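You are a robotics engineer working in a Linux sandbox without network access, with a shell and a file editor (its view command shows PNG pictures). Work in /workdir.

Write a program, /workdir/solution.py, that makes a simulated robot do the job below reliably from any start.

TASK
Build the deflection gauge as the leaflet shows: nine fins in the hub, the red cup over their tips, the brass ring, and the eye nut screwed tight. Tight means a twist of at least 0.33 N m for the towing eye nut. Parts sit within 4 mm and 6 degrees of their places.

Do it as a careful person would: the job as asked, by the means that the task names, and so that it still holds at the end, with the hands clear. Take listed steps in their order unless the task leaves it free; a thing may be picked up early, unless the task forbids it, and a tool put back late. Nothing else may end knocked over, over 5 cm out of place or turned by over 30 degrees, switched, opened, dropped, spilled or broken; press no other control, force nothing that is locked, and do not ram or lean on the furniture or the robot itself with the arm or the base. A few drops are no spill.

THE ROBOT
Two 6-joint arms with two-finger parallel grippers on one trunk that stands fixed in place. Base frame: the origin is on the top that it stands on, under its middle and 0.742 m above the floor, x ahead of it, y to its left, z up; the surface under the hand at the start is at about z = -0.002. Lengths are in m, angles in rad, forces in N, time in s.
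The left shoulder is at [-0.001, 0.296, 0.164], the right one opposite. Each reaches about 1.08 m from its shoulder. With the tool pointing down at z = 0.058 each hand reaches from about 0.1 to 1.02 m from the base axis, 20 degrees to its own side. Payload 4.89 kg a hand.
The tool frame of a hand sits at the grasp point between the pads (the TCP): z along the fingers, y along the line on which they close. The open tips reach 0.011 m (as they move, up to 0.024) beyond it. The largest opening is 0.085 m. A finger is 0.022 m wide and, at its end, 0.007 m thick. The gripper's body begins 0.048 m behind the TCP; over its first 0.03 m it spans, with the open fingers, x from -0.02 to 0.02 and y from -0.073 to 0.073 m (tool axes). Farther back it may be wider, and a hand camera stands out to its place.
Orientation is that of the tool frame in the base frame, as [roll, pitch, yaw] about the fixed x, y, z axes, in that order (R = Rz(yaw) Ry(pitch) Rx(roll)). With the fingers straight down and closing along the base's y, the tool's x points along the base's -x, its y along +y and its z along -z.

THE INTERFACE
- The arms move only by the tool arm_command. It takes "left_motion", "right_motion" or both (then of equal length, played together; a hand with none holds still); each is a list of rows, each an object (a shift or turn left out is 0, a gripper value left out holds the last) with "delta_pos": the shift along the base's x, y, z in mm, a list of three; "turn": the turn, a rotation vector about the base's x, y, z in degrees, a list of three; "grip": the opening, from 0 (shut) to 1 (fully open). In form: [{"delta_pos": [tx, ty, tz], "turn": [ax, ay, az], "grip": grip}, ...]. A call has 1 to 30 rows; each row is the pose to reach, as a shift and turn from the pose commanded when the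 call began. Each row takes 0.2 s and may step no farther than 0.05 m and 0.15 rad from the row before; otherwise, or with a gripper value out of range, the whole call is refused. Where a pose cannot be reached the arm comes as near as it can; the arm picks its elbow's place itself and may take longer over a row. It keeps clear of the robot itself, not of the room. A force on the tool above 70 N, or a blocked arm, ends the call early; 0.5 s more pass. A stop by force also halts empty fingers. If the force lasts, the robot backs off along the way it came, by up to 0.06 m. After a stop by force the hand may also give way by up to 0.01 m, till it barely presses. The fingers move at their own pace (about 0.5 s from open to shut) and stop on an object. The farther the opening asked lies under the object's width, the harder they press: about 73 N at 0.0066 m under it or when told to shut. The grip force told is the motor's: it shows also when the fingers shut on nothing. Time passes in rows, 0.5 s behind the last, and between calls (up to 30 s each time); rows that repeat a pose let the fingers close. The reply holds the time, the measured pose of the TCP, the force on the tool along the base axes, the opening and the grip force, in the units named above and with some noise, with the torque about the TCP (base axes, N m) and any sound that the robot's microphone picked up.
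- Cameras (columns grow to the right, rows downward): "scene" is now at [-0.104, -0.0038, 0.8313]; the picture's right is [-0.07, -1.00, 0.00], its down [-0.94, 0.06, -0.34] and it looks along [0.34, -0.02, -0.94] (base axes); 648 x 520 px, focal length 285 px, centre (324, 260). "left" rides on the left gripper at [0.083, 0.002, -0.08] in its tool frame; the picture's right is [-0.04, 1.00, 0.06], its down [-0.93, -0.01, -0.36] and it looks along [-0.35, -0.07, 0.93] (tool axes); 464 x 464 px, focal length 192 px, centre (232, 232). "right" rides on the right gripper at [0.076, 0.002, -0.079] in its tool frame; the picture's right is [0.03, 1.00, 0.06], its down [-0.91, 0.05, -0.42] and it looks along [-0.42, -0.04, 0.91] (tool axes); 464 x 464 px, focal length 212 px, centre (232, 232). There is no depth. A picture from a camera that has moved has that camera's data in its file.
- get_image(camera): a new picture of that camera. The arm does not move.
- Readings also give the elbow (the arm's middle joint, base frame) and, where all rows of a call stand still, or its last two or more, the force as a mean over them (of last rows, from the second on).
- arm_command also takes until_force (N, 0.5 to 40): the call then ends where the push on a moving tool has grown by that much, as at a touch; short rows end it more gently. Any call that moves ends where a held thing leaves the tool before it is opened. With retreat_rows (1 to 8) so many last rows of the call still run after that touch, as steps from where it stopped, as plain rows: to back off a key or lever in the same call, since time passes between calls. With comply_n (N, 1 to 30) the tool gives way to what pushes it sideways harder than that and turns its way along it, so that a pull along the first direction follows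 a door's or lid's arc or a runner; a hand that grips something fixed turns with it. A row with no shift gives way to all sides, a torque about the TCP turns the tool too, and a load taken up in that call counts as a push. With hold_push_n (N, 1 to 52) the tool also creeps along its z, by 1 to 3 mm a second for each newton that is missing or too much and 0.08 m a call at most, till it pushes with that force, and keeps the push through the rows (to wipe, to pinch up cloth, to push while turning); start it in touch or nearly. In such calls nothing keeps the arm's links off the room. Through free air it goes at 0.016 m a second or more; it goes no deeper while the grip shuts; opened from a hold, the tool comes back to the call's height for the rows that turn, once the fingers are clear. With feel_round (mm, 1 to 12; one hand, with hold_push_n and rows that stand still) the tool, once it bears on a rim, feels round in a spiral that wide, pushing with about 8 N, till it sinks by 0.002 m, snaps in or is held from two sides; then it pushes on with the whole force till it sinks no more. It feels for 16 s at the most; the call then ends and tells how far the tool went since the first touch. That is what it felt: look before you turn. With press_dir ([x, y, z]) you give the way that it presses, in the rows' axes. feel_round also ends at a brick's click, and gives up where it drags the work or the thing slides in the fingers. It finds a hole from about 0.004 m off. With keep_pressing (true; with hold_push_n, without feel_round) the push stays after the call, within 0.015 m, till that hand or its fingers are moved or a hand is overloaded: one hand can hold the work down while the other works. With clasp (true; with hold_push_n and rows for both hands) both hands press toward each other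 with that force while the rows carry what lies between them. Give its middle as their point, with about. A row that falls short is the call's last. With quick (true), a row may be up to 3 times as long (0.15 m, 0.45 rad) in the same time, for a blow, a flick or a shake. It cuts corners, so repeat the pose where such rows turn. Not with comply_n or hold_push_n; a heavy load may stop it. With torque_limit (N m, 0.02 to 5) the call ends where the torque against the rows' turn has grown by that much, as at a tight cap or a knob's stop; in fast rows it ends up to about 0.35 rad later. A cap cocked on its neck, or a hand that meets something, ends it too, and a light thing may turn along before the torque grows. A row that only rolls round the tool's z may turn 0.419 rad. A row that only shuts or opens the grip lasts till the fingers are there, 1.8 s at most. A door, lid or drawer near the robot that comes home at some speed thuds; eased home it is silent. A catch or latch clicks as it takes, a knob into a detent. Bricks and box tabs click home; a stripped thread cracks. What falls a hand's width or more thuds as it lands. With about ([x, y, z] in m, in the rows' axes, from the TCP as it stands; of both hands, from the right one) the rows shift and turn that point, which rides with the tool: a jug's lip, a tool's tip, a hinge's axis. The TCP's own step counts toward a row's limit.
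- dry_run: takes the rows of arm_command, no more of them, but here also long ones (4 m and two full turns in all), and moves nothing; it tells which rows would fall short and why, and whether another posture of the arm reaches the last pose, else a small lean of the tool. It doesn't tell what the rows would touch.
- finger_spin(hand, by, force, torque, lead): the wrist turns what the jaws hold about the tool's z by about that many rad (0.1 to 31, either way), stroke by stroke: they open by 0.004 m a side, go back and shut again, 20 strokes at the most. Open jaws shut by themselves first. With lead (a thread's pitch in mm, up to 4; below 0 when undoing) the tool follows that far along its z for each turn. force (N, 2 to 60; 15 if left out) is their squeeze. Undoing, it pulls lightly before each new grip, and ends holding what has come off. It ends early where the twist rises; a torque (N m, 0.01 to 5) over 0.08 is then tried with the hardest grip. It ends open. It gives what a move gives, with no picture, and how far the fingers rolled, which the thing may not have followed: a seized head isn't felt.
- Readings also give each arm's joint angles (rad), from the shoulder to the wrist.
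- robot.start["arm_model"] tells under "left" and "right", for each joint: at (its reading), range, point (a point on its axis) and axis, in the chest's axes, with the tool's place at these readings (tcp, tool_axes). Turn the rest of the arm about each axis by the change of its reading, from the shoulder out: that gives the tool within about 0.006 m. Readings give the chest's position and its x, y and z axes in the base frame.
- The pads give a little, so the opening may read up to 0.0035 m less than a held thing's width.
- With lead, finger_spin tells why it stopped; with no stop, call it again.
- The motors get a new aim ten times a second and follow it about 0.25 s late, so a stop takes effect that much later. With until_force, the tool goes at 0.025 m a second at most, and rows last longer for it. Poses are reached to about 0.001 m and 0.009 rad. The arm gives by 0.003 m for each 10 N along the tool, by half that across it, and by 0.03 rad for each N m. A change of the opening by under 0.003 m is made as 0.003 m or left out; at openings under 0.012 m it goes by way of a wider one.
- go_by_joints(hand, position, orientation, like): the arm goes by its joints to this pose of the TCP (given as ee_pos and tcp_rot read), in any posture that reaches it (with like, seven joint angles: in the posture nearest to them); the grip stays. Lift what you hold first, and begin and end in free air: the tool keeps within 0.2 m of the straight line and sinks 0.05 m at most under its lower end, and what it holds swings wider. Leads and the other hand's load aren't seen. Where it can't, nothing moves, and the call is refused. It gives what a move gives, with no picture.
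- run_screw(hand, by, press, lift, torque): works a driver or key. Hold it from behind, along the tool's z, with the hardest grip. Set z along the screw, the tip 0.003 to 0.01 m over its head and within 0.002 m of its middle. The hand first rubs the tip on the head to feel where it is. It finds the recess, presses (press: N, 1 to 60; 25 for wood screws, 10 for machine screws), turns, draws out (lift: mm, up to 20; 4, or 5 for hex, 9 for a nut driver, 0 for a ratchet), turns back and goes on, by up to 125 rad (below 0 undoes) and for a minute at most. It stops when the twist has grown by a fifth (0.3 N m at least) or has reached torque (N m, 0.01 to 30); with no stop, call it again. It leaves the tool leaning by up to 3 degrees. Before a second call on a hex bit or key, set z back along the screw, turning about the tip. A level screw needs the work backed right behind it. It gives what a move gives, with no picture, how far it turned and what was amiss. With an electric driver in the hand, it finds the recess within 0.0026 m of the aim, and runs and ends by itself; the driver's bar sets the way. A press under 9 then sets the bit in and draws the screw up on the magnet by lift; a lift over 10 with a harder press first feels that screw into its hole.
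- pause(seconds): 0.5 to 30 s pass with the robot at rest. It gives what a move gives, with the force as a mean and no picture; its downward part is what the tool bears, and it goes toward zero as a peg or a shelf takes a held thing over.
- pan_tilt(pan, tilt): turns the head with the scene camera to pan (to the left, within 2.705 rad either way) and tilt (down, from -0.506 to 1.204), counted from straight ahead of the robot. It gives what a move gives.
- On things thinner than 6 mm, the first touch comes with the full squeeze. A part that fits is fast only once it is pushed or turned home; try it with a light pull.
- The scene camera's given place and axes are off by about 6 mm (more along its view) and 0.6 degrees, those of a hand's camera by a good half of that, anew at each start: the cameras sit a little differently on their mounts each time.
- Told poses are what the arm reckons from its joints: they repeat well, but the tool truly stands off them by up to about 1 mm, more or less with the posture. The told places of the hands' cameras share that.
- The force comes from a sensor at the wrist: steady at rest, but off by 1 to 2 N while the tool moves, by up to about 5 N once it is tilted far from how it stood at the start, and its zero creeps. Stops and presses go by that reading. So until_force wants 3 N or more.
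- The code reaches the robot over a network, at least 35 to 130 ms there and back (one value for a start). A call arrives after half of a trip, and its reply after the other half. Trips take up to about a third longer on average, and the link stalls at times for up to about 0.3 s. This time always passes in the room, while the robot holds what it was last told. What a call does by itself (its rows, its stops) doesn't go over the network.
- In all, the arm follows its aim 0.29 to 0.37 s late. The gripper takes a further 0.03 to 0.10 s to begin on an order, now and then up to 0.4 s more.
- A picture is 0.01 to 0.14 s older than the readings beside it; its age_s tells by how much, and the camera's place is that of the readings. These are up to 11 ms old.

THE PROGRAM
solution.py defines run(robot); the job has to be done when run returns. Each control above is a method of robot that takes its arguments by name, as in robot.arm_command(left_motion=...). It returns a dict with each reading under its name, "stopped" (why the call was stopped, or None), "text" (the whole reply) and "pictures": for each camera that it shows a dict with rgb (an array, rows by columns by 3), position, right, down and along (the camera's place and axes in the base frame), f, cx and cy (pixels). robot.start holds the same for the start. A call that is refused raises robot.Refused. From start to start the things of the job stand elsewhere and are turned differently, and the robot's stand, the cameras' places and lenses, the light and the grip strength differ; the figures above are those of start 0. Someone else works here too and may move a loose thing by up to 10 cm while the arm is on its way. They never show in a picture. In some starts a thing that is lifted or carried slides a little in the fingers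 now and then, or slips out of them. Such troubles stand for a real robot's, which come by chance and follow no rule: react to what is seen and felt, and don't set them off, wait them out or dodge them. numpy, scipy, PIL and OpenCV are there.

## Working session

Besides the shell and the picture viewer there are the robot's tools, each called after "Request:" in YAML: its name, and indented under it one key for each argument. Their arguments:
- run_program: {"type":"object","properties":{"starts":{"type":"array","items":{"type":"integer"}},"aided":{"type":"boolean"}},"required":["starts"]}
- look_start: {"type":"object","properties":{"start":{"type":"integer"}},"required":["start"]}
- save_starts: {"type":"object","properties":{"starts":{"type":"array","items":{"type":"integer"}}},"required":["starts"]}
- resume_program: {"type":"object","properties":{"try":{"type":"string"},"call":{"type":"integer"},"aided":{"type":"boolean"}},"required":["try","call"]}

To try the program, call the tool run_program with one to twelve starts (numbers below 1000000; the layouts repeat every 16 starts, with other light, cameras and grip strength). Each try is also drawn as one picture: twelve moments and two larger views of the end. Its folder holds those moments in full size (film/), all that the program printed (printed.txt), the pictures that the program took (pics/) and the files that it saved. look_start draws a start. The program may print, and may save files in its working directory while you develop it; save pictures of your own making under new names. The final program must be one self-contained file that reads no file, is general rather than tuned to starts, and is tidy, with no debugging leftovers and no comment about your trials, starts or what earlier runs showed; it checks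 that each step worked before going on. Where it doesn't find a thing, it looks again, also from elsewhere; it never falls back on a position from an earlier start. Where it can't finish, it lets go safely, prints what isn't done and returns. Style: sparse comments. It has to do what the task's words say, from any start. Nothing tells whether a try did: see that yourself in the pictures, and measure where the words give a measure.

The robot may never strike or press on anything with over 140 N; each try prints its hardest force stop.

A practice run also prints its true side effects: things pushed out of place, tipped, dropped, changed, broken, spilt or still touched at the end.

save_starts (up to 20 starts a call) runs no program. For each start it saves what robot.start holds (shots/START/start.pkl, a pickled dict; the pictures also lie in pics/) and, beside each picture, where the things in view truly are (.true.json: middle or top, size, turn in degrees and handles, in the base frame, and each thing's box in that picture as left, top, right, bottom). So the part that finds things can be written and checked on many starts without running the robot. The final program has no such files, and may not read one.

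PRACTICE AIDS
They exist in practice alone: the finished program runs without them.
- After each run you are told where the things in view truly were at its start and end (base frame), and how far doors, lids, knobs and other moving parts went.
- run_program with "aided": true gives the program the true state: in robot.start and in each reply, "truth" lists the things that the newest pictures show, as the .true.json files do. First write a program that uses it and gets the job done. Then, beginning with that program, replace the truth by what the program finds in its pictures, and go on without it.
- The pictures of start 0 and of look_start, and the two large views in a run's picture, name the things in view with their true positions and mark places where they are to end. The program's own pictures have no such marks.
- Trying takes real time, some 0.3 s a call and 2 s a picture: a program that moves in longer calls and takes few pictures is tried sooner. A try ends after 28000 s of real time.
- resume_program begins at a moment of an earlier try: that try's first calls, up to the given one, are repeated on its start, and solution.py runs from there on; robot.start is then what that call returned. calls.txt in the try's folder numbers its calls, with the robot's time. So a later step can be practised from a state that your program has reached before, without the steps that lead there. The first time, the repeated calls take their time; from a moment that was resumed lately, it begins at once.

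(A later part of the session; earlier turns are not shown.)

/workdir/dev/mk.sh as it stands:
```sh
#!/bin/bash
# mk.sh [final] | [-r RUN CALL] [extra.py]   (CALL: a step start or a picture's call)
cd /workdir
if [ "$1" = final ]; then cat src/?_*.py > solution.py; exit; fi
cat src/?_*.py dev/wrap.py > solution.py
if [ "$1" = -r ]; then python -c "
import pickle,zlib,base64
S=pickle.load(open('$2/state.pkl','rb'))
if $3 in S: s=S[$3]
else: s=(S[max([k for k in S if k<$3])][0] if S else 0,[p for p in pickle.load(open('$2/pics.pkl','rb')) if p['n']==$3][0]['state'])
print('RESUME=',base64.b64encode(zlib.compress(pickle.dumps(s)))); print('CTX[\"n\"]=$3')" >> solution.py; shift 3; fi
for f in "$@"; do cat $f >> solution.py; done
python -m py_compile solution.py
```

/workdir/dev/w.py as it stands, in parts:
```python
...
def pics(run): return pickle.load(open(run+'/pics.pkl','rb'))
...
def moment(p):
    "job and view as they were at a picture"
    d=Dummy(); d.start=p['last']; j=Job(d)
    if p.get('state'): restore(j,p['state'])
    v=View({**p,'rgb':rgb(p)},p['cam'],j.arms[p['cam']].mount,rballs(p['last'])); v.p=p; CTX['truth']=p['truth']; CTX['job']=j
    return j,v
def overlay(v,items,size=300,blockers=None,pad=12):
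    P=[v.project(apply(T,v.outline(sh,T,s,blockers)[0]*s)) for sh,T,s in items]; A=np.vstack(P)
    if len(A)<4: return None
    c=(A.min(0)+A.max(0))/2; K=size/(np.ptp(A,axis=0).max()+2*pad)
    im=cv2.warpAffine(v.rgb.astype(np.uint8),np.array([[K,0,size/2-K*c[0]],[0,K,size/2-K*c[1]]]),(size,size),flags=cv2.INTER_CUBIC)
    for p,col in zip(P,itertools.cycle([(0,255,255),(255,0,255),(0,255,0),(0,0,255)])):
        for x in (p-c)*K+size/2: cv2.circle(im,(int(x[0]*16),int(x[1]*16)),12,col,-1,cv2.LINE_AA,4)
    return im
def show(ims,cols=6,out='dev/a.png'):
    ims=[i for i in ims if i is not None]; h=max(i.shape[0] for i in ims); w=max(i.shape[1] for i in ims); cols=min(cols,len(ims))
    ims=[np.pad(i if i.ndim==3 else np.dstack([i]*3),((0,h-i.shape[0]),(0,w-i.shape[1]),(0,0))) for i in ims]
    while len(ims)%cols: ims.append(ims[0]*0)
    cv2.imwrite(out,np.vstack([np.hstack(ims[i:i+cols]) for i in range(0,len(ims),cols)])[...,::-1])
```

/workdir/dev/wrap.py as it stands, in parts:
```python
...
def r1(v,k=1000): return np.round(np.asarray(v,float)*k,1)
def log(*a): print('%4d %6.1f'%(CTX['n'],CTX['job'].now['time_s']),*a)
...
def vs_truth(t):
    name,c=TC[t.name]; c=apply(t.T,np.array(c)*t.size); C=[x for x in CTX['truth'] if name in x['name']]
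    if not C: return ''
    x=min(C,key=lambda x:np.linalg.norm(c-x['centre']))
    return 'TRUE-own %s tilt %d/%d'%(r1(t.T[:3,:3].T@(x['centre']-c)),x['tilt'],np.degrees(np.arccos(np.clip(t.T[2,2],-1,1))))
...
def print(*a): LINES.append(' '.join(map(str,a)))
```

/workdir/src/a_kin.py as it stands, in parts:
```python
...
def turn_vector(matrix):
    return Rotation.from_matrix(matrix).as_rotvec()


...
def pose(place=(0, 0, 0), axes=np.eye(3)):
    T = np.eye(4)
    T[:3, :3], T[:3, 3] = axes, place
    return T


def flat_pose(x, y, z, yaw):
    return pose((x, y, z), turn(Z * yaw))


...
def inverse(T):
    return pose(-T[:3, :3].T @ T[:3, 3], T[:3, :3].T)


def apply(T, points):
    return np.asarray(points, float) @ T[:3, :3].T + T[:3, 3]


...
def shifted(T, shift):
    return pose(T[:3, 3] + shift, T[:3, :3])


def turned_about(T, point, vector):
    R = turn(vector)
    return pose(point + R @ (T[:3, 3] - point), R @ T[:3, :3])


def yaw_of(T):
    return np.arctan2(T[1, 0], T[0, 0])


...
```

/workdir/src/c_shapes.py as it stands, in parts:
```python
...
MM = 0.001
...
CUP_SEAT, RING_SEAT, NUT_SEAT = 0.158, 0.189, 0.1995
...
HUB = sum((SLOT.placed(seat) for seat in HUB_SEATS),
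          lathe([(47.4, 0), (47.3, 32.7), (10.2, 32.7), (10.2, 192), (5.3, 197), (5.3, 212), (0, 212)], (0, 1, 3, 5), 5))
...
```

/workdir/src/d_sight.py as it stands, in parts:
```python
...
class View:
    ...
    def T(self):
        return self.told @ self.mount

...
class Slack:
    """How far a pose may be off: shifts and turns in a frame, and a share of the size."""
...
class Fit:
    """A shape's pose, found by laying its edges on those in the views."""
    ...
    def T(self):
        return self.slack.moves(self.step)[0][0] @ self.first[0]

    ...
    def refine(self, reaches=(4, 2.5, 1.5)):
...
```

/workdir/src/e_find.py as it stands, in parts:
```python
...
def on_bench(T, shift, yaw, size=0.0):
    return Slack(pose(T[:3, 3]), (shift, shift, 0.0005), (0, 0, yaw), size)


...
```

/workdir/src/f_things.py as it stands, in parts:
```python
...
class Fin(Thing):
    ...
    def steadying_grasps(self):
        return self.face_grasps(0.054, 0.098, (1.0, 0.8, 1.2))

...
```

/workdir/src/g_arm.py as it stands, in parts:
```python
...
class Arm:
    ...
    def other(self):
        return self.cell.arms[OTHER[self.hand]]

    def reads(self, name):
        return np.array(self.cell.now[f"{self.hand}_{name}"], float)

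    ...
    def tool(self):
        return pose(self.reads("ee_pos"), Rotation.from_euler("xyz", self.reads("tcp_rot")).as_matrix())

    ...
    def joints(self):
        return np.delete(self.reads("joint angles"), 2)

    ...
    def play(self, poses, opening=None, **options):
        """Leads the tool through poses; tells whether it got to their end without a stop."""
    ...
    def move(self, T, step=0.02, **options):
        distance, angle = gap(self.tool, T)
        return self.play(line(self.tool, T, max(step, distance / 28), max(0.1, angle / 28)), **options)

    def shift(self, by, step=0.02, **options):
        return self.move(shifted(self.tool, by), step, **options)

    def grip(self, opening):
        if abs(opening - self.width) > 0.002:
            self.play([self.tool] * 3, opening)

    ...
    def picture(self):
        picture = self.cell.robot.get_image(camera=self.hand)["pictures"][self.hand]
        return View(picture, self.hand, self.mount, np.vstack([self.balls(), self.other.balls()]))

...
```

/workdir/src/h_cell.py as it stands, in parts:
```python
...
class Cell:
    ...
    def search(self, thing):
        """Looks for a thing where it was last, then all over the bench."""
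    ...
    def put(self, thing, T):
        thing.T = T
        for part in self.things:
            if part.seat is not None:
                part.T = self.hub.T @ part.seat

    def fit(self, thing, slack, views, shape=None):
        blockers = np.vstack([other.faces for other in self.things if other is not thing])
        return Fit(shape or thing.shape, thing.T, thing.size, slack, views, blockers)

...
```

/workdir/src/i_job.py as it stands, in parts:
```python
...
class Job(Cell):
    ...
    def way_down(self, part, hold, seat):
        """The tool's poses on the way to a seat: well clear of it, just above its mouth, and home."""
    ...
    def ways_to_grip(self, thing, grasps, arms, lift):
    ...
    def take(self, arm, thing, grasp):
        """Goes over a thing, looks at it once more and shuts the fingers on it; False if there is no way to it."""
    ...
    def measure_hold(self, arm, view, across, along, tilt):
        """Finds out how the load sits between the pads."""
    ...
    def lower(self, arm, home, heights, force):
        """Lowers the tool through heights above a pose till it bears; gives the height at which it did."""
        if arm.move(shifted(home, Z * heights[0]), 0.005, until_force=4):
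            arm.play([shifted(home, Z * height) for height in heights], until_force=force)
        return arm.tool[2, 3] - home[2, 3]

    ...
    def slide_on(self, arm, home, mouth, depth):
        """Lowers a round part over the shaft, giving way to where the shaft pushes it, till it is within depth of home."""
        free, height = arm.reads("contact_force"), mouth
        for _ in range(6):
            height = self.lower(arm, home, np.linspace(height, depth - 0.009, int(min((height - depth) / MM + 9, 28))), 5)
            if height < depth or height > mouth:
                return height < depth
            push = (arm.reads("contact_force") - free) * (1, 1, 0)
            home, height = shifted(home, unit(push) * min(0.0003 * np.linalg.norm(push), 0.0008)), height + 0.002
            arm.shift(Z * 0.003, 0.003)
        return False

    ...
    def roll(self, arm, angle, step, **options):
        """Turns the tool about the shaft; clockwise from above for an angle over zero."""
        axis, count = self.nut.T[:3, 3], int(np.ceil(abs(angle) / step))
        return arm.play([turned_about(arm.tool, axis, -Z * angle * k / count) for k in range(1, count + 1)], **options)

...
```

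View /workdir/dev/a.png

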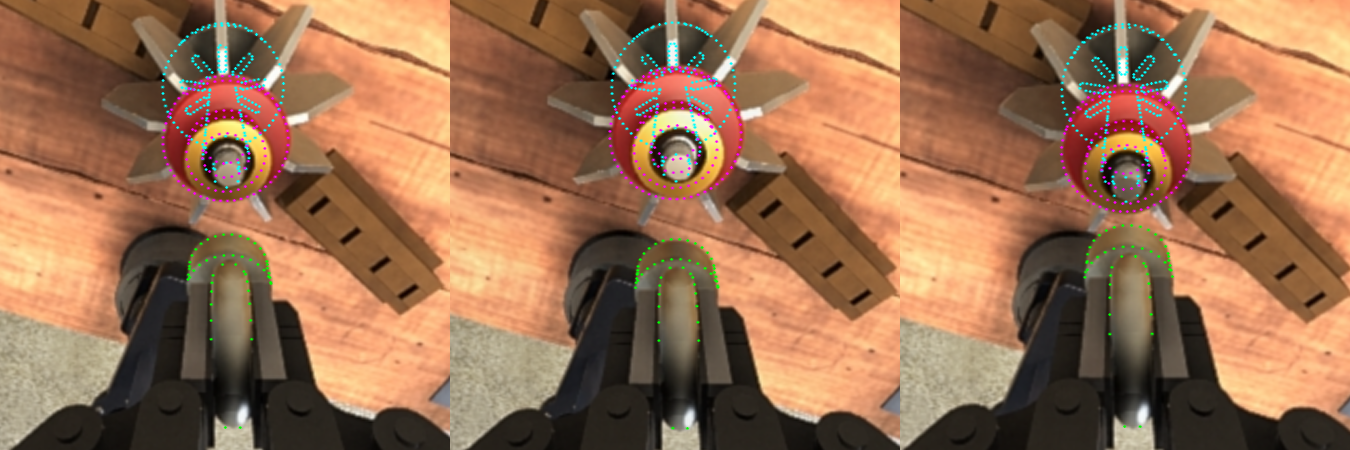

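```bash
cd /workdir && tail -25 dev/e6.py | cut -c1-260; tail -45 runs/013_start0/printed.txt | cut -c1-260
```

```text
    N,G=handover(b,g,t,Gg,Gt)
    assert b.go(t,N@G@pose((0,0,-.1)),grip=.03)
    assert b.go(g,N@Gg)
    b.pic(g,'giver'); b.pic(t,'taker'); nut(b); print(apply(N,(0,0,.0302)))
    b.lin(t,N@G@pose((0,0,-.05)));b.pic(t,'taker')
    b.lin(t,N@G); b.st(t,'at'); b.pic(t,'taker'); b.grip(t,0,3); b.st(t,'both'); b.st(g,'both')
    b.grip(g,.045); b.lin(g,b.aim[g]@pose((0,0,-.08))); b.st(t,'mine'); b.pic(t,'held'); b.pic(g,'given'); nut(b)
    b.load[g]=np.zeros((0,4)); b.load[t]=np.array([[0,0,.036,.02]])
    assert b.go(g,tool_down((.3,-.45,.35),np.pi))
    h=t
    def at(yaw,z): return flat_pose(*(hub+Z*z),yaw)@G
    Q=[(joints_for(h,at(y,.24)),y) for y in np.arange(0,6.28,.1)]
    q,y0=max([x for x in Q if x[0] is not None and abs(x[0][5])<2.8],key=lambda x:x[0][5]*np.sign(wrap(Q[11][0][5]-Q[12][0][5])*-1) if Q[11][0] is not None and Q[12][0] is not None else x[0][5])
    print(q,joints_for(h,at(y0-.5,.24)))
    assert b.go(h,at(y0,.25),least=0)
    b.lin(h,at(y0,.222)); b.pic(h,'over'); nut(b); b.st(h,'over')
    b.lin(h,at(y0,.2),step=.001,until_force=4); b.st(h,'touch'); nut(b)
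    b.play(h,[b.aim[h]]*2,hold_push_n=8,feel_round=3); b.st(h,'felt'); b.pic(h,'felt'); nut(b)
    for k in range(5):
        A=b.aim[h]
        b.play(h,[A@pose(axes=turn(Z*.2*i)) for i in (1,2,3,4,5,5)],hold_push_n=6,torque_limit=.3); b.st(h,'turn'); nut(b)
    b.pic(h,'turned'); nut(b)
    A=b.aim[h]; b.lin(h,shifted(A,Z*.005),step=.001,hold=2); b.st(h,'pull'); nut(b); b.lin(h,A); 
    for k in range(2):
        b.took(b.r.finger_spin(hand=h,by=31,lead=2,torque=.1)); b.aim[h]=b.tool(h); b.st(h,'spun'); b.pic(h,'spun'); nut(b)
[-0.2323 -0.2614  2.6832  2.2911  1.7568 -0.9532]
shut right t 7.1 p [ 0.2911 -0.3834  0.031 ] err mm [-0.4 -0.3  0. ] mrad [-3. -2. -3.] F [-0.8  0.3  1.6] M [-0.01 -0.05  0.02] w 0.0288 73.3 
170 0.02870882187613993 ((0.2, 0, 0.33), -30, 60)
    [([0.208, 0.013, 0.356], 150.0, 30, [0.322, 0.39]), ([0.189, 0.033, 0.104], -23.0, 0, [-0.002, 0.211])]
[0.2076 0.0131 0.3562]
at left t 21.8 p [0.2114 0.0203 0.3719] err mm [-0.6 -0.5  0.3] mrad [0. 4. 2.] F [ 0.9 -0.1  0.1] M [ 0.01  0.08 -0.03] w 0.0304 0.0 
both left t 23.5 p [0.2116 0.0208 0.3717] err mm [-0.4  0.   0.1] mrad [4. 2. 0.] F [ 0.2  0.6 -0.1] M [-0.1  -0.04  0.  ] w 0.0099 72.6 
both right t 23.5 p [ 0.1937 -0.0111  0.3438] err mm [-0.  -0.2 -0.4] mrad [-3.  1.  2.] F [-0.2 -0.4 -3.4] M [ 0.35 -0.12 -0.12] w 0.0288 72.7 
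mine left t 27.3 p [0.2117 0.0206 0.3712] err mm [-0.3 -0.2 -0.4] mrad [2. 3. 2.] F [ 0.8  0.4 -0.2] M [-0.04  0.08  0.  ] w 0.0097 73.1 
    [([0.208, 0.013, 0.355], 150.0, 30, [0.321, 0.389]), ([0.189, 0.033, 0.104], -23.0, 0, [-0.002, 0.211])]
[ 0.9149 -0.2477  1.9414  1.6936  1.5708  2.7857] [ 0.9149 -0.2477  1.9414  1.6936  1.5708  2.2857]
    [([0.189, 0.033, 0.248], -73.0, 0, [0.217, 0.279]), ([0.189, 0.033, 0.104], -23.0, 0, [-0.002, 0.211])]
over left t 38.4 p [0.1884 0.0331 0.2678] err mm [-0.1 -0.2 -0.2] mrad [-0.  2.  4.] F [-0.4  0.   0.2] M [-0.01 -0.05 -0.01] w 0.0099 73.3 
  STOP stopped in row 12 (left hand): the force on the tool changed by as much as was asked; the commanded pose now lies on the row's line, as far along as the tool got
touch left t 41.5 p [0.188  0.0337 0.2572] err mm [0. 0. 0.] mrad [0. 0. 0.] F [-2.4  2.2  0.5] M [-0.03 -0.12  0.01] w 0.0099 72.3 ["stopped in row 12 (left hand): the force on the tool changed by as much as was asked; the commanded pose now lies on the row's
    [([0.188, 0.034, 0.238], -73.0, 0, [0.207, 0.269]), ([0.188, 0.034, 0.104], -23.0, 0, [-0.002, 0.211])]
  resync (np.float64(0.001319090595827284), np.float64(0.02311977513709115)) ['the left tool went since the first touch: [0.0011, 0.0003, -0.0001]']
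felt left t 58.7 p [0.1893 0.0338 0.257 ] err mm [0. 0. 0.] mrad [0. 0. 0.] F [-4.5  2.9  9.6] M [ 0.09 -0.07 -0.06] w 0.0099 72.6 ['the left tool went since the first touch: [0.0011, 0.0003, -0.0001]']
    [([0.189, 0.034, 0.238], -74.0, 0, [0.207, 0.268]), ([0.189, 0.034, 0.104], -21.0, 0, [-0.002, 0.211])]
  resync (np.float64(0.0005916079783099739), np.float64(0.020242253484028618)) []
turn left t 60.7 p [0.1898 0.0339 0.2567] err mm [0. 0. 0.] mrad [0. 0. 0.] F [-1.4  1.5  5.1] M [0.09 0.23 0.02] w 0.0099 72.5 
    [([0.19, 0.034, 0.237], -130.0, 0, [0.207, 0.268]), ([0.19, 0.034, 0.104], -22.0, 0, [-0.002, 0.211])]
  resync (np.float64(9.999999999998899e-05), np.float64(0.003512496119126723)) []
turn left t 62.5 p [0.1897 0.0339 0.2567] err mm [0. 0. 0.] mrad [0. 0. 0.] F [-1.2  1.8  4.9] M [0.03 0.25 0.04] w 0.0099 72.9 
    [([0.19, 0.034, 0.237], 173.0, 0, [0.206, 0.268]), ([0.19, 0.034, 0.104], -22.0, 0, [-0.002, 0.211])]
  resync (np.float64(0.00033166247903550764), np.float64(0.002000591044772682)) []
turn left t 64.4 p [0.1898 0.034  0.2564] err mm [0. 0. 0.] mrad [0. 0. 0.] F [-1.9  0.3  5.4] M [ 0.31 -0.04  0.05] w 0.0099 73.0 
    [([0.19, 0.034, 0.237], 115.0, 0, [0.206, 0.268]), ([0.19, 0.034, 0.104], -22.0, 0, [-0.002, 0.211])]
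  resync (np.float64(0.00042426406871193576), np.float64(0.004069220765462891)) []
turn left t 66.3 p [0.1897 0.0341 0.256 ] err mm [0. 0. 0.] mrad [0. 0. 0.] F [-2.8  0.9  7.5] M [ 0.48 -0.38  0.03] w 0.0099 72.9 
    [([0.19, 0.034, 0.237], 58.0, 0, [0.206, 0.267]), ([0.19, 0.034, 0.104], -22.0, 0, [-0.002, 0.211])]
  resync (np.float64(0.0007681145747868746), np.float64(0.004483867566330019)) []
turn left t 68.1 p [0.1904 0.034  0.2557] err mm [0. 0. 0.] mrad [0. 0. 0.] F [-3.4 -0.8  6.4] M [-0.04 -0.55  0.05] w 0.0099 72.9 
    [([0.191, 0.034, 0.236], 1.0, 0, [0.206, 0.267]), ([0.19, 0.034, 0.104], -22.0, 0, [-0.002, 0.211])]
    [([0.191, 0.034, 0.236], 1.0, 0, [0.206, 0.267]), ([0.19, 0.034, 0.104], -22.0, 0, [-0.002, 0.211])]
  resync (np.float64(0.004902040391510418), np.float64(0.003467563405045773)) []
pull left t 71.3 p [0.1905 0.0339 0.2558] err mm [0. 0. 0.] mrad [0. 0. 0.] F [ 0.1 -0.6 -7. ] M [-0.15 -0.62  0.  ] w 0.0099 72.2 
    [([0.191, 0.034, 0.236], 1.0, 0, [0.206, 0.267]), ([0.19, 0.034, 0.104], -22.0, 0, [-0.002, 0.211])]
spun left t 136.3 p [0.1889 0.0338 0.2512] err mm [0. 0. 0.] mrad [0. 0. 0.] F [-0.5 -0.2 -0.2] M [ 0.01 -0.06 -0.01] w 0.0163 0.2 ['fingers rolled: 16.057', 'strokes: 6']
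    [([0.189, 0.034, 0.236], -19.0, 0, [0.205, 0.267]), ([0.189, 0.034, 0.104], -23.0, 0, [-0.002, 0.211])]
spun left t 199.0 p [0.1868 0.035  0.249 ] err mm [0. 0. 0.] mrad [0. 0. 0.] F [-0.3 -0.6  0.6] M [ 0.04 -0.08  0.  ] w 0.0163 0.1 ['fingers rolled: 15.708', 'strokes: 6']
    [([0.187, 0.035, 0.236], -19.0, 0, [0.205, 0.267]), ([0.187, 0.035, 0.104], -25.0, 0, [-0.002, 0.211])]
```

```bash
cd /workdir && cat > dev/t.py <<'E'
exec(open('dev/w.py').read())
P=pics('runs/017_start5')
for p in (P[0],P[3]):
    j,v=moment(p)
    for t in p['truth']:
        if 'fin ' not in t['name']+' ' or 'cup' in t['name']: print({k:t[k] for k in t if k not in('box',)})
    print(j.nut.T[:3,3],j.hub.T[:3,3],j.hub.size)
P=pics('runs/016_start5'); j,v=moment(P[56]); a=overlay(v,[(t.shape,t.T,t.size) for t in (j.ring,j.nut)],500)
j,v=moment(P[53]); b=overlay(v,[(t.shape,t.T,t.size) for t in (j.nut,)],500)
show([a,b])
E
python dev/t.py | cut -c1-260
```

```text
{'name': 'gauge hub and shaft', 'centre': [0.19, 0.03, 0.098], 'size': [0.09, 0.09, 0.2], 'yaw': -4.0, 'tilt': 0, 'foot_top_z': [-0.002, 0.198]}
{'name': 'red fin cup', 'centre': [0.19, 0.03, 0.161], 'size': [0.058, 0.058, 0.029], 'yaw': 173.0, 'tilt': 0, 'foot_top_z': [0.146, 0.176]}
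{'name': 'brass thrust ring', 'centre': [0.19, 0.03, 0.181], 'size': [0.035, 0.035, 0.01], 'yaw': -148.0, 'tilt': 0, 'foot_top_z': [0.176, 0.185]}
{'name': 'towing eye nut', 'centre': [0.167, 0.02, 0.251], 'size': [0.046, 0.027, 0.058], 'yaw': -156.0, 'tilt': 0, 'foot_top_z': [0.222, 0.28]}
{'name': 'leaflet', 'centre': [0.4, 0.074, 0.133], 'size': [0.427, 0.196, 0.27], 'yaw': -86.0, 'tilt': 0, 'foot_top_z': [-0.002, 0.268]}
[0.1665 0.0204 0.2226] [ 0.1895  0.0306 -0.0016] 0.9429356988024851
{'name': 'gauge hub and shaft', 'centre': [0.19, 0.031, 0.098], 'size': [0.09, 0.09, 0.2], 'yaw': -4.0, 'tilt': 0, 'foot_top_z': [-0.002, 0.198]}
{'name': 'red fin cup', 'centre': [0.19, 0.032, 0.161], 'size': [0.058, 0.058, 0.029], 'yaw': 172.0, 'tilt': 0, 'foot_top_z': [0.146, 0.176]}
{'name': 'brass thrust ring', 'centre': [0.19, 0.032, 0.181], 'size': [0.035, 0.035, 0.01], 'yaw': -152.0, 'tilt': 0, 'foot_top_z': [0.176, 0.186]}
{'name': 'towing eye nut', 'centre': [0.19, 0.03, 0.231], 'size': [0.046, 0.027, 0.058], 'yaw': -154.0, 'tilt': 1, 'foot_top_z': [0.201, 0.26]}
{'name': 'leaflet', 'centre': [0.4, 0.074, 0.133], 'size': [0.427, 0.196, 0.27], 'yaw': -86.0, 'tilt': 0, 'foot_top_z': [-0.002, 0.268]}
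[0.1905 0.0307 0.2028] [ 0.1904  0.0303 -0.0017] 0.9429356988024851
```

View /workdir/dev/a.png

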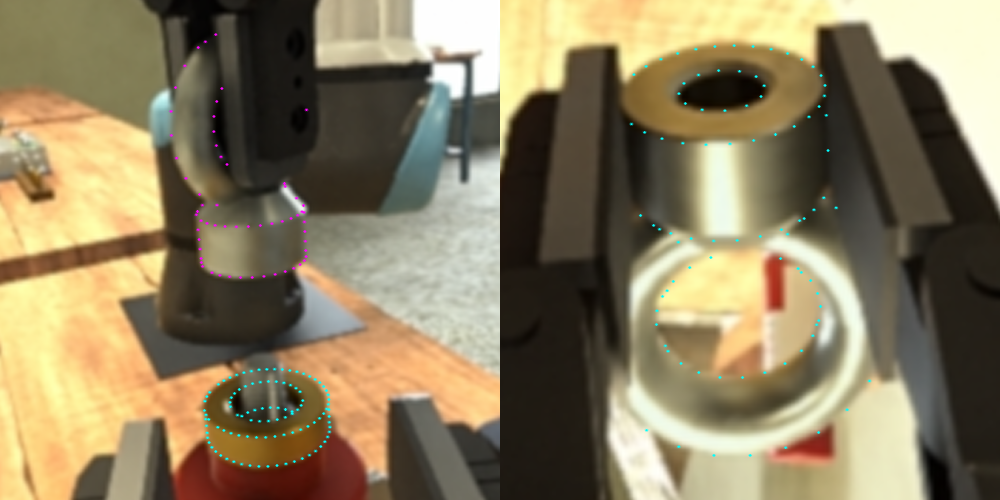

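```bash
cd /workdir && cat > dev/x1.py <<'E'
def experiment(job):
    arm=job.arms['right']; nut=job.nut; hub=job.hub
    seat=inverse(hub.T)@nut.T; seat=flat_pose(0,0,NUT_SEAT*nut.size,yaw_of(seat))
    def st(tag): log(tag,r1(arm.tool[:3,3]-home[:3,3]),'F',arm.reads('contact_force'),'M',arm.reads('moment'),'q6 %.2f'%arm.joints[5])
    def tr():
        arm.picture(); log([(t['name'][-4:],t['centre'],t['yaw'],t['tilt']) for t in CTX['truth'] if t['name'][-3:] in('aft','nut')])
    for off in[(0,0),(1.5,0),(0,-2.5),None]:
        clear,mouth,home=job.way_down(nut,arm.hold,seat)
        arm.move(shifted(mouth,Z*.01)@pose(-X*.035),.01); v=arm.picture()
        bl=np.vstack([t.faces for t in job.things if t is not hub])
        f=Fit(HUB,hub.T,hub.size,on_bench(hub.T,.003,.08),[v],bl).search((4,2,1)).refine()
        job.put(hub,f.T); log(vs_truth(hub)); job.measure_hold(arm,v,.001,.0003,.002)
        clear,mouth,home=job.way_down(nut,arm.hold,seat); m=mouth[2,3]-home[2,3]
        arm.move(shifted(mouth,Z*.01),.01)
        log('offset',off)
        job.lower(arm,shifted(home,np.array([*(off or (0,0)),0])*MM),m-MM*np.arange(16),4); st('touch')
        if off is None: break
        arm.play([arm.tool]*2,hold_push_n=8,feel_round=3); st('felt'); tr()
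        arm.shift(Z*(mouth[2,3]-arm.tool[2,3]),.002,until_force=15); st('up')
        if job.now['stopped']: break
    for k in range(4):
        job.roll(arm,1.2,.2,hold_push_n=6); st('roll')
    tr()
    arm.shift(Z*.004,.001); st('pull'); tr()
E
dev/mk.sh -r runs/016_start5 356 dev/x1.py
```

```text
(no output)
```

Request:
resume_program:
  try: "016_start5"
  call: 356
  aided: true

```text
start 5: the program ran to its end; ended at 763 s after 36 calls; force stops 0; side effects: mandrel eye is still touched; picture: runs/018_start5/film.png
truly, at the start (base frame, m): gauge hub and shaft middle [0.126, -0.011, 0.098], turned -4.0 degrees; gauge fin middle [0.234, 0.257, 0.081], turned -6.0 degrees; gauge fin middle [0.23, 0.216, 0.081], turned -6.0 degrees; gauge fin middle [0.226, 0.175, 0.081], turned -6.0 degrees; gauge fin middle [0.222, 0.134, 0.081], turned -6.0 degrees; gauge fin middle [0.218, 0.093, 0.081], turned -6.0 degrees; gauge fin middle [0.154, -0.081, 0.081], turned -21.0 degrees; gauge fin middle [0.139, -0.12, 0.081], turned -21.0 degrees; gauge fin middle [0.122, -0.163, 0.081], turned -20.0 degrees; gauge fin middle [0.115, -0.198, 0.081], turned -21.0 degrees; red fin cup middle [-0.01, 0.241, 0.012], turned -166.0 degrees; brass thrust ring middle [-0.03, -0.181, 0.003], turned 76.0 degrees; towing eye nut middle [0.216, -0.097, 0.008], turned 10.0 degrees; leaflet middle [0.4, 0.074, 0.133], turned -86.0 degrees; lid middle [0.584, -0.829, 0.152], turned -71.0 degrees; duct tape middle [0.472, -0.435, 0.024], turned -68.0 degrees
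truly, at the end (base frame, m): gauge hub and shaft middle [0.181, 0.024, 0.098], turned -5.0 degrees; gauge fin middle [0.178, -0.018, 0.081], turned -94.0 degrees; gauge fin middle [0.139, 0.02, 0.081], turned -175.0 degrees; gauge fin middle [0.146, 0.048, 0.081], turned 146.0 degrees; gauge fin middle [0.199, 0.062, 0.081], turned 65.0 degrees; gauge fin middle [0.22, 0.042, 0.081], turned 26.0 degrees; gauge fin middle [0.222, 0.013, 0.081], turned -15.0 degrees; gauge fin middle [0.168, 0.064, 0.081], turned 105.0 degrees; gauge fin middle [0.151, -0.006, 0.081], turned -135.0 degrees; gauge fin middle [0.205, -0.011, 0.081], turned -55.0 degrees; red fin cup middle [0.181, 0.024, 0.161], turned 178.0 degrees; brass thrust ring middle [0.182, 0.023, 0.181], turned -140.0 degrees; towing eye nut middle [0.182, 0.024, 0.226], turned -69.0 degrees; leaflet middle [0.4, 0.074, 0.133], turned -86.0 degrees; wooden fin holder middle [0.211, 0.177, 0.013], turned -96.0 degrees; wooden fin holder middle [0.116, -0.139, 0.013], turned -111.0 degrees
```

```bash
cd /workdir && cat runs/018_start5/log.txt | cut -c1-200
```

```text
 358  670.3 TRUE-own [ 0.2 -0.9 -0.6] tilt 0/0
 358  670.3   hold right by right pic 0 score 0.78 n 54 [-0.3  0.5  0. ] [0. 0. 0.] TRUE-own [ 0.7 -0.8  0.6] tilt 0/0
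 359  672.1 offset (0, 0)
 361  675.3   lower 12.4 stop True F [1.  2.5 0.3] M [-10.7  -1.6  -1. ]
 361  675.3 touch [ 0.3 -0.4 12.4] F [ 2.9  0.2 -0.5] M [-0.06  0.09 -0.01] q6 -2.58
 362  675.3    NOTE the right tool went since the first touch: [0.0017, -0.0003, 0.0001]
 362  692.6 felt [ 1.9 -0.4 12.3] F [-4.1  1.   5.5] M [-0.05  0.12  0.03] q6 -2.57
 363  692.6 [('haft', [0.19, 0.03, 0.098], -4.0, 0), (' nut', [0.191, 0.03, 0.227], -156.0, 0)]
 364  694.2 up [ 1.5 -0.7 12.3] F [-2.5  2.2 -2.1] M [-0.04  0.15 -0.03] q6 -2.59
 366  695.9 TRUE-own [ 0.1 -0.5 -0.7] tilt 0/0
 366  695.9   hold right by right pic 2 score 0.76 n 53 [0.4 0.2 0. ] [-0. -0. -0.] TRUE-own [-0.1 -1.   0.9] tilt 0/0
 367  697.5 offset (1.5, 0)
 369  700.9   lower 12.4 stop True F [-1.   2.3  1.9] M [-36.3 -16.   -1. ]
 369  700.9 touch [ 1.6  0.7 12.4] F [1.6 1.9 1. ] M [-0.3   0.26 -0.01] q6 -2.58
 370  700.9    NOTE the right tool went since the first touch: [0.0015, -0.0001, 0.0002]
 370  718.2 felt [ 3.2  1.1 12.4] F [-4.8  1.1  5.4] M [-0.01  0.23 -0.05] q6 -2.57
 371  718.2 [('haft', [0.187, 0.028, 0.098], -4.0, 0), (' nut', [0.188, 0.028, 0.227], -156.0, 0)]
 372  719.6 up [ 2.9  1.  12.4] F [-3.7  0.9 -2. ] M [-0.07  0.15 -0.04] q6 -2.59
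 374  721.5 TRUE-own [ 0.  -0.7 -0.7] tilt 0/0
 374  721.5   hold right by right pic 4 score 0.77 n 55 [-0.3 -0.2  0. ] [-0.  0.  0.] TRUE-own [-0.1 -0.1  0.6] tilt 0/0
 375  723.3 offset (0, -2.5)
 377  726.7   lower 12.3 stop True F [-2.2  2.4 -0.1] M [-14.7  -5.1  -1. ]
 377  726.7 touch [ 0.2 -1.2 12.3] F [ 1.1  2.7 -0.8] M [-0.11  0.11 -0.01] q6 -2.59
 378  726.7    NOTE the right tool went since the first touch: [0.0016, 0.0001, 0.0001]
 378  744.0 felt [ 1.9 -1.  12.5] F [-5.6  2.1  7.7] M [-0.08  0.21  0.03] q6 -2.58
 379  744.0 [('haft', [0.187, 0.028, 0.098], -4.0, 0), (' nut', [0.188, 0.027, 0.227], -155.0, 0)]
 380  745.4 up [ 1.7 -1.8 12.3] F [-3.2  2.  -2.4] M [ 0.04  0.18 -0.03] q6 -2.60
 382  747.1 TRUE-own [-0.7 -0.9 -0.8] tilt 0/0
 382  747.1   hold right by right pic 6 score 0.74 n 53 [ 0.2  0.3 -0. ] [-0.  0. -0.] TRUE-own [-0.3 -0.8  1.1] tilt 0/0
 383  748.7 offset None
 385  752.2   lower 11.9 stop True F [ 1.  -0.8  0.2] M [-2.2 -4.5 -0. ]
 385  752.2 touch [-0.2 -0.2 11.9] F [-0.5 -1.2 -1. ] M [-0.05  0.    0.  ] q6 -2.58
 386  754.3 roll [-0.3 -0.2 11.7] F [-0.8 -4.4  5. ] M [-0.08  0.03  0.02] q6 -1.38
 387  756.4 roll [-0.5 -0.4 11.4] F [-3.4 -2.7  4.7] M [-0.04  0.02  0.01] q6 -0.18
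 388  758.5 roll [-0.4  0.2 11.1] F [-3.9 -1.5  4.4] M [-0.1   0.    0.02] q6 1.02
 389  760.6 roll [-0.7  0.3 10.6] F [-2.9  2.7  6. ] M [-0.23 -0.04  0.03] q6 2.22
 390  760.6 [('haft', [0.181, 0.024, 0.098], -5.0, 0), (' nut', [0.181, 0.024, 0.226], -69.0, 0)]
 391  762.6 pull [-0.5  0.2 10.7] F [-1.8  1.9 -3.7] M [-0.06 -0.03 -0.03] q6 2.22
 392  762.6 [('haft', [0.181, 0.024, 0.098], -5.0, 0), (' nut', [0.182, 0.024, 0.226], -69.0, 0)]
```

```bash
cd /workdir && cat > dev/x1.py <<'E'
def experiment(job):
    arm=job.arms['right']; nut=job.nut; hub=job.hub
    seat=inverse(hub.T)@nut.T; seat=flat_pose(0,0,NUT_SEAT*nut.size,yaw_of(seat))
    def st(tag): log(tag,r1(arm.tool[:3,3]-home[:3,3]),'F',arm.reads('contact_force'),'M',arm.reads('moment'),'q6 %.3f w %.1f'%(arm.joints[5],arm.width*1000),'other',arm.other.reads('contact_force'),arm.other.reads('moment'))
    def tr():
        arm.picture(); log('        ',[(t['name'][-4:],t['centre'],t['yaw'],t['tilt']) for t in CTX['truth'] if t['name'][-3:] in('aft','nut','ing')])
    clear,mouth,home=job.way_down(nut,arm.hold,seat); m=mouth[2,3]-home[2,3]
    job.lower(arm,home,m-MM*np.arange(16),4); st('touch')
    for k in range(2): job.roll(arm,2.6,.14,hold_push_n=6); st('roll')
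    arm.shift(Z*.005,.001,until_force=8); st('pull'); tr()
    def regrip():
        held=arm.tool; axis=nut.T[:3,3]; arm.grip(.06)
        arm.play([turned_about(held,axis,Z*np.pi*k/23) for k in range(1,24)]); arm.grip(0)
    def stroke(angle,step,**o):
        n=int(np.ceil(angle/step)); held=arm.tool; axis=nut.T[:3,3]
        return arm.play([shifted(turned_about(held,axis,-Z*angle*k/n),-Z*.0018*angle*k/n/6.28) for k in range(1,n+1)],**o)
    for k in range(18):
        regrip(); ok=stroke(np.pi,.14,torque_limit=.12); st('stroke')
        if k%4==0 or not ok or arm.tool[2,3]-home[2,3]<.003: tr()
        if not ok: break
    if arm.joints[5]>1: regrip()
    opts=sorted((o for fin in job.fins for o in job.ways_to_grip(fin,fin.steadying_grasps(),[arm.other],Z*0)),key=lambda o:o[0])
    log(len(opts),[round(o[0],2) for o in opts[:8]])
    assert any(job.take(a,f,g) for _,a,f,g in opts[:6])
    st('held'); tr()
    for k in range(22):
        stroke(.04,.02); st('inc')
        if k%5==4: tr()
        if abs(arm.reads('moment')[2])>1.6: break
    tr()
E
dev/mk.sh -r runs/016_start5 356 dev/x1.py
```

```text
(no output)
```

Request:
resume_program:
  try: "016_start5"
  call: 356
  aided: true

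```text
start 5: the program ran to its end; ended at 932 s after 103 calls; force stops 0; side effects: mandrel fin is still touched; mandrel eye is still touched; picture: runs/019_start5/film.png
truly, at the start (base frame, m): gauge hub and shaft middle [0.126, -0.011, 0.098], turned -4.0 degrees; gauge fin middle [0.234, 0.257, 0.081], turned -6.0 degrees; gauge fin middle [0.23, 0.216, 0.081], turned -6.0 degrees; gauge fin middle [0.226, 0.175, 0.081], turned -6.0 degrees; gauge fin middle [0.222, 0.134, 0.081], turned -6.0 degrees; gauge fin middle [0.218, 0.093, 0.081], turned -6.0 degrees; gauge fin middle [0.154, -0.081, 0.081], turned -21.0 degrees; gauge fin middle [0.139, -0.12, 0.081], turned -21.0 degrees; gauge fin middle [0.122, -0.163, 0.081], turned -20.0 degrees; gauge fin middle [0.115, -0.198, 0.081], turned -21.0 degrees; red fin cup middle [-0.01, 0.241, 0.012], turned -166.0 degrees; brass thrust ring middle [-0.03, -0.181, 0.003], turned 76.0 degrees; towing eye nut middle [0.216, -0.097, 0.008], turned 10.0 degrees; leaflet middle [0.4, 0.074, 0.133], turned -86.0 degrees; lid middle [0.584, -0.829, 0.152], turned -71.0 degrees; duct tape middle [0.472, -0.435, 0.024], turned -68.0 degrees
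truly, at the end (base frame, m): gauge hub and shaft middle [0.189, 0.03, 0.098], turned -15.0 degrees; gauge fin middle [0.178, -0.01, 0.081], turned -105.0 degrees; gauge fin middle [0.147, 0.034, 0.081], turned 175.0 degrees; gauge fin middle [0.159, 0.059, 0.081], turned 135.0 degrees; gauge fin middle [0.211, 0.065, 0.081], turned 60.0 degrees; gauge fin middle [0.23, 0.041, 0.081], turned 15.0 degrees; gauge fin middle [0.227, 0.012, 0.081], turned -25.0 degrees; gauge fin middle [0.186, 0.072, 0.081], turned 95.0 degrees; gauge fin middle [0.154, 0.006, 0.081], turned -145.0 degrees; gauge fin middle [0.207, -0.009, 0.081], turned -66.0 degrees; red fin cup middle [0.19, 0.03, 0.161], turned 161.0 degrees; brass thrust ring middle [0.19, 0.03, 0.18], turned -160.0 degrees; towing eye nut middle [0.189, 0.03, 0.214], turned 55.0 degrees; wooden fin holder middle [0.211, 0.177, 0.013], turned -96.0 degrees; leaflet middle [0.4, 0.074, 0.133], turned -86.0 degrees; wooden fin holder middle [0.116, -0.139, 0.013], turned -111.0 degrees
```

```bash
cd /workdir && cat runs/019_start5/log.txt | sed 's/  */ /g' | cut -c1-190
```

```text
 358 672.5 lower 12.2 stop True F [2.4 0.4 0.7] M [-16.4 7.4 3.1]
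 358 672.5 touch [ 0.5 -0.7 12.2] F [ 1.6 -2. -0.1] M [0. 0.18 0.03] q6 -2.569 w 9.6 other [-0.4 -0.4 -0.6] [ 0.05 -0.06 -0.01]
 359 677.2 roll [-0.5 -1.5 11.7] F [ 2. -3.8 4.6] M [-0.08 -0.19 0. ] q6 0.031 w 9.6 other [-0.3 -0.4 -0.2] [ 0.06 -0.04 -0.02]
 360 681.9 roll [-0.1 -0.6 10.8] F [-0.1 -4. 5.6] M [-0.11 0.03 0.02] q6 2.634 w 9.6 other [-0.3 -0.6 -0.4] [ 0.08 -0.05 -0.02]
 361 684.2 pull [-0.2 -0.1 10.9] F [ 0. -2.8 -1.8] M [-0.04 0.01 -0.01] q6 2.635 w 9.6 other [-0.3 -0.7 -0.4] [ 0.09 -0.05 -0.01]
 362 684.2 [('haft', [0.19, 0.03, 0.098], -5.0, 0), ('ring', [0.19, 0.03, 0.181], -149.0, 0), (' nut', [0.19, 0.03, 0.226], -93.0, 0)]
 366 699.1 stroke [ 0.1 -1.1 10.7] F [ 0.7 -0.2 0.2] M [0.04 0.04 0.01] q6 2.634 w 9.6 other [ 0. -0.4 -0.3] [ 0.06 -0.01 -0.01]
 367 699.1 [('haft', [0.19, 0.029, 0.098], -5.0, 0), ('ring', [0.19, 0.029, 0.181], -149.0, 0), (' nut', [0.19, 0.029, 0.225], 86.0, 0)]
 371 715.6 stroke [-0.1 -0.6 9.7] F [0.8 0.2 0.2] M [-0.03 0. 0. ] q6 2.632 w 9.6 other [-0.2 -0.1 -0.9] [ 0. -0.03 -0.01]
 375 730.4 stroke [-0.1 -0.7 8.7] F [ 1.3 -1.7 -0.1] M [0.02 0.05 0.01] q6 2.634 w 9.6 other [ 0. 0. -0.6] [ 0. -0.01 -0.02]
 379 746.0 stroke [ 0.1 -0.4 7.7] F [-0.3 3.1 0.2] M [0.04 0.02 0.02] q6 2.639 w 9.6 other [-0.2 -0.6 -0.3] [ 0.09 -0.02 -0.01]
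 383 760.8 stroke [-0.2 -0.4 7.3] F [ 0.7 -0.5 -0.4] M [ 0.02 -0.02 -0.01] q6 2.644 w 9.6 other [-0.5 -0.7 -0.2] [ 0.1 -0.08 -0.02]
 384 760.8 [('haft', [0.19, 0.029, 0.098], -5.0, 0), ('ring', [0.19, 0.029, 0.181], -149.0, 0), (' nut', [0.19, 0.029, 0.221], 86.0, 0)]
 388 775.7 stroke [-0.2 -0.5 6.2] F [ 0.3 3.3 -0.4] M [ 0.02 -0.04 0.02] q6 2.648 w 9.6 other [ 0.1 -0.2 -0.7] [ 0.04 0. -0.01]
 392 791.0 stroke [-0.2 -0.3 5.7] F [ 1. -3.8 -0.1] M [ 0.03 -0.03 0. ] q6 2.646 w 9.6 other [-0.1 -0.2 -0.4] [ 0.02 -0.03 -0.01]
 396 806.2 stroke [-0.1 -0.5 4.9] F [ 0.6 -0.1 -0.4] M [ 0.03 -0.02 -0.01] q6 2.644 w 9.6 other [-0.2 -0.5 -0.6] [ 0.06 -0.03 -0.01]
 400 821.0 stroke [-0.1 -0.4 3.7] F [ 0.7 -0.1 -0.2] M [ 0.05 -0.03 -0.01] q6 2.642 w 9.6 other [-0.1 -0.6 -0.3] [ 0.09 -0.02 -0.02]
 401 821.0 [('haft', [0.19, 0.029, 0.098], -5.0, 0), ('ring', [0.19, 0.029, 0.181], -149.0, 0), (' nut', [0.19, 0.029, 0.218], 86.0, 0)]
 405 836.0 stroke [-0.2 -0.6 3.1] F [ 0.3 -3.8 0.2] M [ 0.05 -0.02 0.01] q6 2.644 w 9.6 other [-0.2 -0.3 -0.5] [ 0.05 -0.03 -0.01]
 409 850.8 stroke [-0.3 -0.7 1.9] F [ 0. -0.6 -0.8] M [0.04 0. 0.02] q6 2.653 w 9.6 other [ 0. -0.3 -0.6] [ 0.05 0. -0.01]
 410 850.8 [('haft', [0.19, 0.029, 0.098], -5.0, 0), ('ring', [0.19, 0.029, 0.181], -149.0, 0), (' nut', [0.19, 0.029, 0.216], 86.0, 0)]
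 414 865.7 stroke [-0.1 -0.4 1.2] F [ 1. -3.7 0. ] M [0.06 0. 0.03] q6 2.653 w 9.6 other [-0.3 -0.3 -0.2] [ 0.04 -0.04 -0.02]
 415 865.7 [('haft', [0.19, 0.029, 0.098], -5.0, 0), ('ring', [0.19, 0.029, 0.181], -149.0, 0), (' nut', [0.19, 0.029, 0.215], -94.0, 0)]
 419 875.2 NOTE stopped in row 23 (right hand): the torque grew by the amount asked; the commanded pose is now the measured one
 419 880.3 stroke [-0.3 -0.7 0.4] F [ 0. -0.3 -0.7] M [ 0.08 -0.02 -0.13] q6 2.416 w 9.6 other [-0.4 -0.2 -0.4] [ 0.03 -0.06 -0.01]
 420 880.3 [('haft', [0.19, 0.029, 0.098], -5.0, 0), ('ring', [0.19, 0.029, 0.181], -149.0, 0), (' nut', [0.19, 0.029, 0.214], 99.0, 0)]
 423 889.8 8 [np.float64(0.22), np.float64(0.53), np.float64(1.78), np.float64(2.04), np.float64(2.11), np.float64(2.78), np.float64(3.62), np.float64(4.35)]
 428 896.8 sight hub True pic 7 score 0.56 n 56 [-1. -1.6 -0. ] [ 0. 0. -1.8] TRUE-own [ 0.8 -0. -0.6] tilt 0/0
 431 903.1 take left fin True cost 0.00 [0.2076 0.0643 0.0862] w 4.7/4.7 F [-1. 1.2 -0.5] 36.9
 431 903.1 held [ 0.1 -2.3 0.4] F [-0.6 -0.1 0. ] M [ 0.01 -0.06 0.01] q6 -0.744 w 9.6 other [-1. 1.2 -0.5] [-0.09 0.13 -0.06]
 432 903.1 [('haft', [0.19, 0.029, 0.098], -5.0, 0), ('ring', [0.19, 0.029, 0.181], -149.0, 0), (' nut', [0.19, 0.029, 0.214], 99.0, 0)]
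 433 904.5 inc [ 0. -2.3 0.4] F [-0.3 -0.1 -0.4] M [-0.01 -0.07 0.1 ] q6 -0.707 w 9.6 other [-1.1 0.9 -0.8] [-0.11 0.15 -0.04]
 434 905.8 inc [ 0. -2.3 0.4] F [ 0. -0.2 -0.4] M [ 0.04 -0.01 0.13] q6 -0.665 w 9.6 other [-1.2 0.6 -0.7] [-0.07 0.12 -0.02]
 435 907.1 inc [ 0. -2.3 0.4] F [ 0.2 -0.2 -0.2] M [0.01 0. 0.16] q6 -0.627 w 9.6 other [-0.9 0.9 -0.8] [-0.11 0.12 -0.03]
 436 908.4 inc [ 0. -2.3 0.4] F [ 0. 0. -0.2] M [-0.04 -0.01 0.18] q6 -0.588 w 9.6 other [-0.4 1. -0.7] [-0.12 0.12 -0.05]
 437 909.7 inc [ 0. -2.4 0.4] F [ 0.4 -0.3 -0.2] M [0. 0.05 0.2 ] q6 -0.552 w 9.6 other [-0.1 0.4 -0.5] [-0.1 0.09 -0.07]
 438 909.7 [('haft', [0.19, 0.029, 0.098], -5.0, 0), ('ring', [0.19, 0.029, 0.18], -150.0, 0), (' nut', [0.19, 0.029, 0.214], 89.0, 0)]
 439 911.1 inc [-0.1 -2.4 0.4] F [-0.1 -0.7 -0.4] M [ 0.02 -0.02 0.28] q6 -0.506 w 9.6 other [ 0.1 0.6 -0.8] [-0.17 0.06 -0.01]
 440 912.4 inc [-0.3 -2.5 0.4] F [-0.1 0. -0.5] M [-0.01 0. 0.32] q6 -0.468 w 9.6 other [ 0.3 -0.3 -0.8] [-0.16 0.03 0.02]
 441 913.7 inc [-0.3 -2.2 0.4] F [-3.2 0.3 0.2] M [ 0.02 -0.05 0.2 ] q6 -0.424 w 9.6 other [ 1.6 -0.3 -0.6] [-0.09 0.01 0.07]
 442 915.0 inc [-0.2 -2.6 0.4] F [-1.2 0.5 0.1] M [-0.06 -0.04 0.23] q6 -0.386 w 9.6 other [ 3.5 -2.2 -0.7] [-0.13 -0.06 0.11]
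 443 916.3 inc [-0.6 -2.5 0.4] F [-1. 0.6 -0.4] M [-0.04 -0.04 0.41] q6 -0.349 w 9.6 other [ 2.9 -1.8 -0.9] [-0.23 -0.12 0.05]
 444 916.3 [('haft', [0.19, 0.029, 0.098], -11.0, 0), ('ring', [0.19, 0.03, 0.18], -156.0, 0), (' nut', [0.19, 0.029, 0.214], 77.0, 0)]
 445 917.7 inc [-0.3 -2.4 0.4] F [-3.7 3.5 -0.5] M [-0.01 -0.09 0.43] q6 -0.316 w 9.6 other [ 4.1 -1.6 -0.7] [-0.15 -0.14 0.02]
 446 919.0 inc [-0.4 -2.3 0.4] F [-0.8 3.4 -0.5] M [ 0. -0.05 0.51] q6 -0.278 w 9.6 other [ 4.4 -1.9 -0.9] [-0.19 -0.15 0. ]
 447 920.4 inc [-0.4 -2.3 0.4] F [-0.8 3.3 -0.5] M [ 0.08 -0.01 0.56] q6 -0.236 w 9.6 other [ 4.6 -2.6 -0.8] [-0.28 -0.19 -0.08]
 448 921.6 inc [-0.5 -2.5 0.4] F [-0.3 3.8 -0.5] M [0.09 0.02 0.64] q6 -0.199 w 9.6 other [ 5. -2.9 -0.7] [-0.18 -0.21 -0.12]
 449 923.0 inc [-0.5 -2.3 0.4] F [-0.7 3.3 -0.5] M [-0.07 0.01 0.79] q6 -0.159 w 9.9 other [ 5.9 -3.2 -0.7] [-0.13 -0.2 -0.08]
 450 923.0 [('haft', [0.19, 0.029, 0.098], -13.0, 0), ('ring', [0.19, 0.03, 0.18], -158.0, 0), (' nut', [0.19, 0.029, 0.214], 67.0, 0)]
 451 924.3 inc [-0.5 -2.4 0.4] F [-0.9 3.8 -0.6] M [0. 0. 0.83] q6 -0.122 w 9.9 other [ 6.3 -3.5 -0.9] [-0.22 -0.22 -0.2 ]
 452 925.6 inc [-0.6 -2.4 0.4] F [-1.1 3.8 -0.6] M [-0.02 -0.03 0.93] q6 -0.084 w 9.9 other [ 6.5 -3.8 -0.9] [-0.15 -0.26 -0.12]
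 453 926.9 inc [-0.4 -2.1 0.4] F [-3.5 3.4 -0.1] M [-0.03 -0.04 0.92] q6 -0.047 w 9.9 other [ 7.1 -3.7 -0.3] [-0.14 -0.29 -0.13]
 454 928.2 inc [-0.7 -2.2 0.4] F [-3.9 3.7 -0.3] M [ 0. -0.05 1.03] q6 -0.007 w 9.9 other [ 7.1 -4.2 -0.8] [-0.16 -0.27 -0.22]
 455 929.5 inc [-0.7 -2.1 0.4] F [-4. 3.5 -0.1] M [-0.07 -0.04 0.99] q6 0.030 w 10.4 other [ 8.1 -4.5 -0.8] [-0.2 -0.19 -0.21]
 456 929.5 [('haft', [0.19, 0.029, 0.098], -14.0, 0), ('ring', [0.19, 0.03, 0.18], -160.0, 0), (' nut', [0.19, 0.029, 0.214], 58.0, 0)]
 457 930.9 inc [-0.9 -2. 0.4] F [-3.3 3.8 -0.7] M [ 0.18 -0.06 1.11] q6 0.072 w 10.9 other [ 7. -4.7 -0.7] [-0.4 -0.31 -0.37]
 458 932.2 inc [-1.1 -2. 0.4] F [-3.6 3.6 -0.4] M [ 0. -0.05 1.12] q6 0.110 w 11.2 other [ 7.5 -5.4 -0.5] [-0.21 -0.34 -0.36]
 459 932.2 [('haft', [0.189, 0.03, 0.098], -15.0, 0), ('ring', [0.19, 0.03, 0.18], -160.0, 0), (' nut', [0.189, 0.03, 0.214], 55.0, 0)]
```

```bash
cd /workdir && export OMP_NUM_THREADS=1 OPENBLAS_NUM_THREADS=1
cat > dev/t.py <<'E'
exec(open('dev/w.py').read())
for run,last in (('016_start5',41),('016_start0',38),('016_start1',28),('016_start3',21)):
    P=pics('runs/'+run)
    for k,p in enumerate(P[:last]):
        if not p['state']: continue
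        j,v=moment(p); a=j.arms[p['cam']]
        if not isinstance(a.load,Fin): continue
        fin=a.load; T0=fin.T; before=vs_truth(fin); t=time.time(); fits=[]
        for d in (0,.004,.009,.015,.022,.03):
            fin.T=shifted(T0,-Z*d)
            sl=Slack(a.tool@pose(Z*.006),(.0015,.0003,.003),(.002,.03,.002))
            fits.append(j.fit(fin,sl,[v]).search((4,2,1),200).refine())
        f=max(fits,key=lambda f:f.score); fin.T=f.T
        ch=inverse(T0)@f.T
        _print(run[4:],k,before[9:],'|',[round(float(f.score),2) for f in fits],r1(apply(ch,(.03,0,.08))-(.03,0,.08)),round(np.degrees(turn_vector(ch[:3,:3])[1]),1),'| left',vs_truth(fin)[9:],round(time.time()-t,1))
E
python dev/t.py | sed 's/  */ /g'
```

```text
Traceback (most recent call last):
  File "/workdir/dev/t.py", line 15, in <module>
    _print(run[4:],k,before[9:],'|',[round(float(f.score),2) for f in fits],r1(apply(ch,(.03,0,.08))-(.03,0,.08)),round(np.degrees(turn_vector(ch[:3,:3])[1]),1),'| left',vs_truth(fin)[9:],round(time.time()-t,1))
    ^^^^^^
NameError: name '_print' is not defined. Did you mean: 'print'?
```

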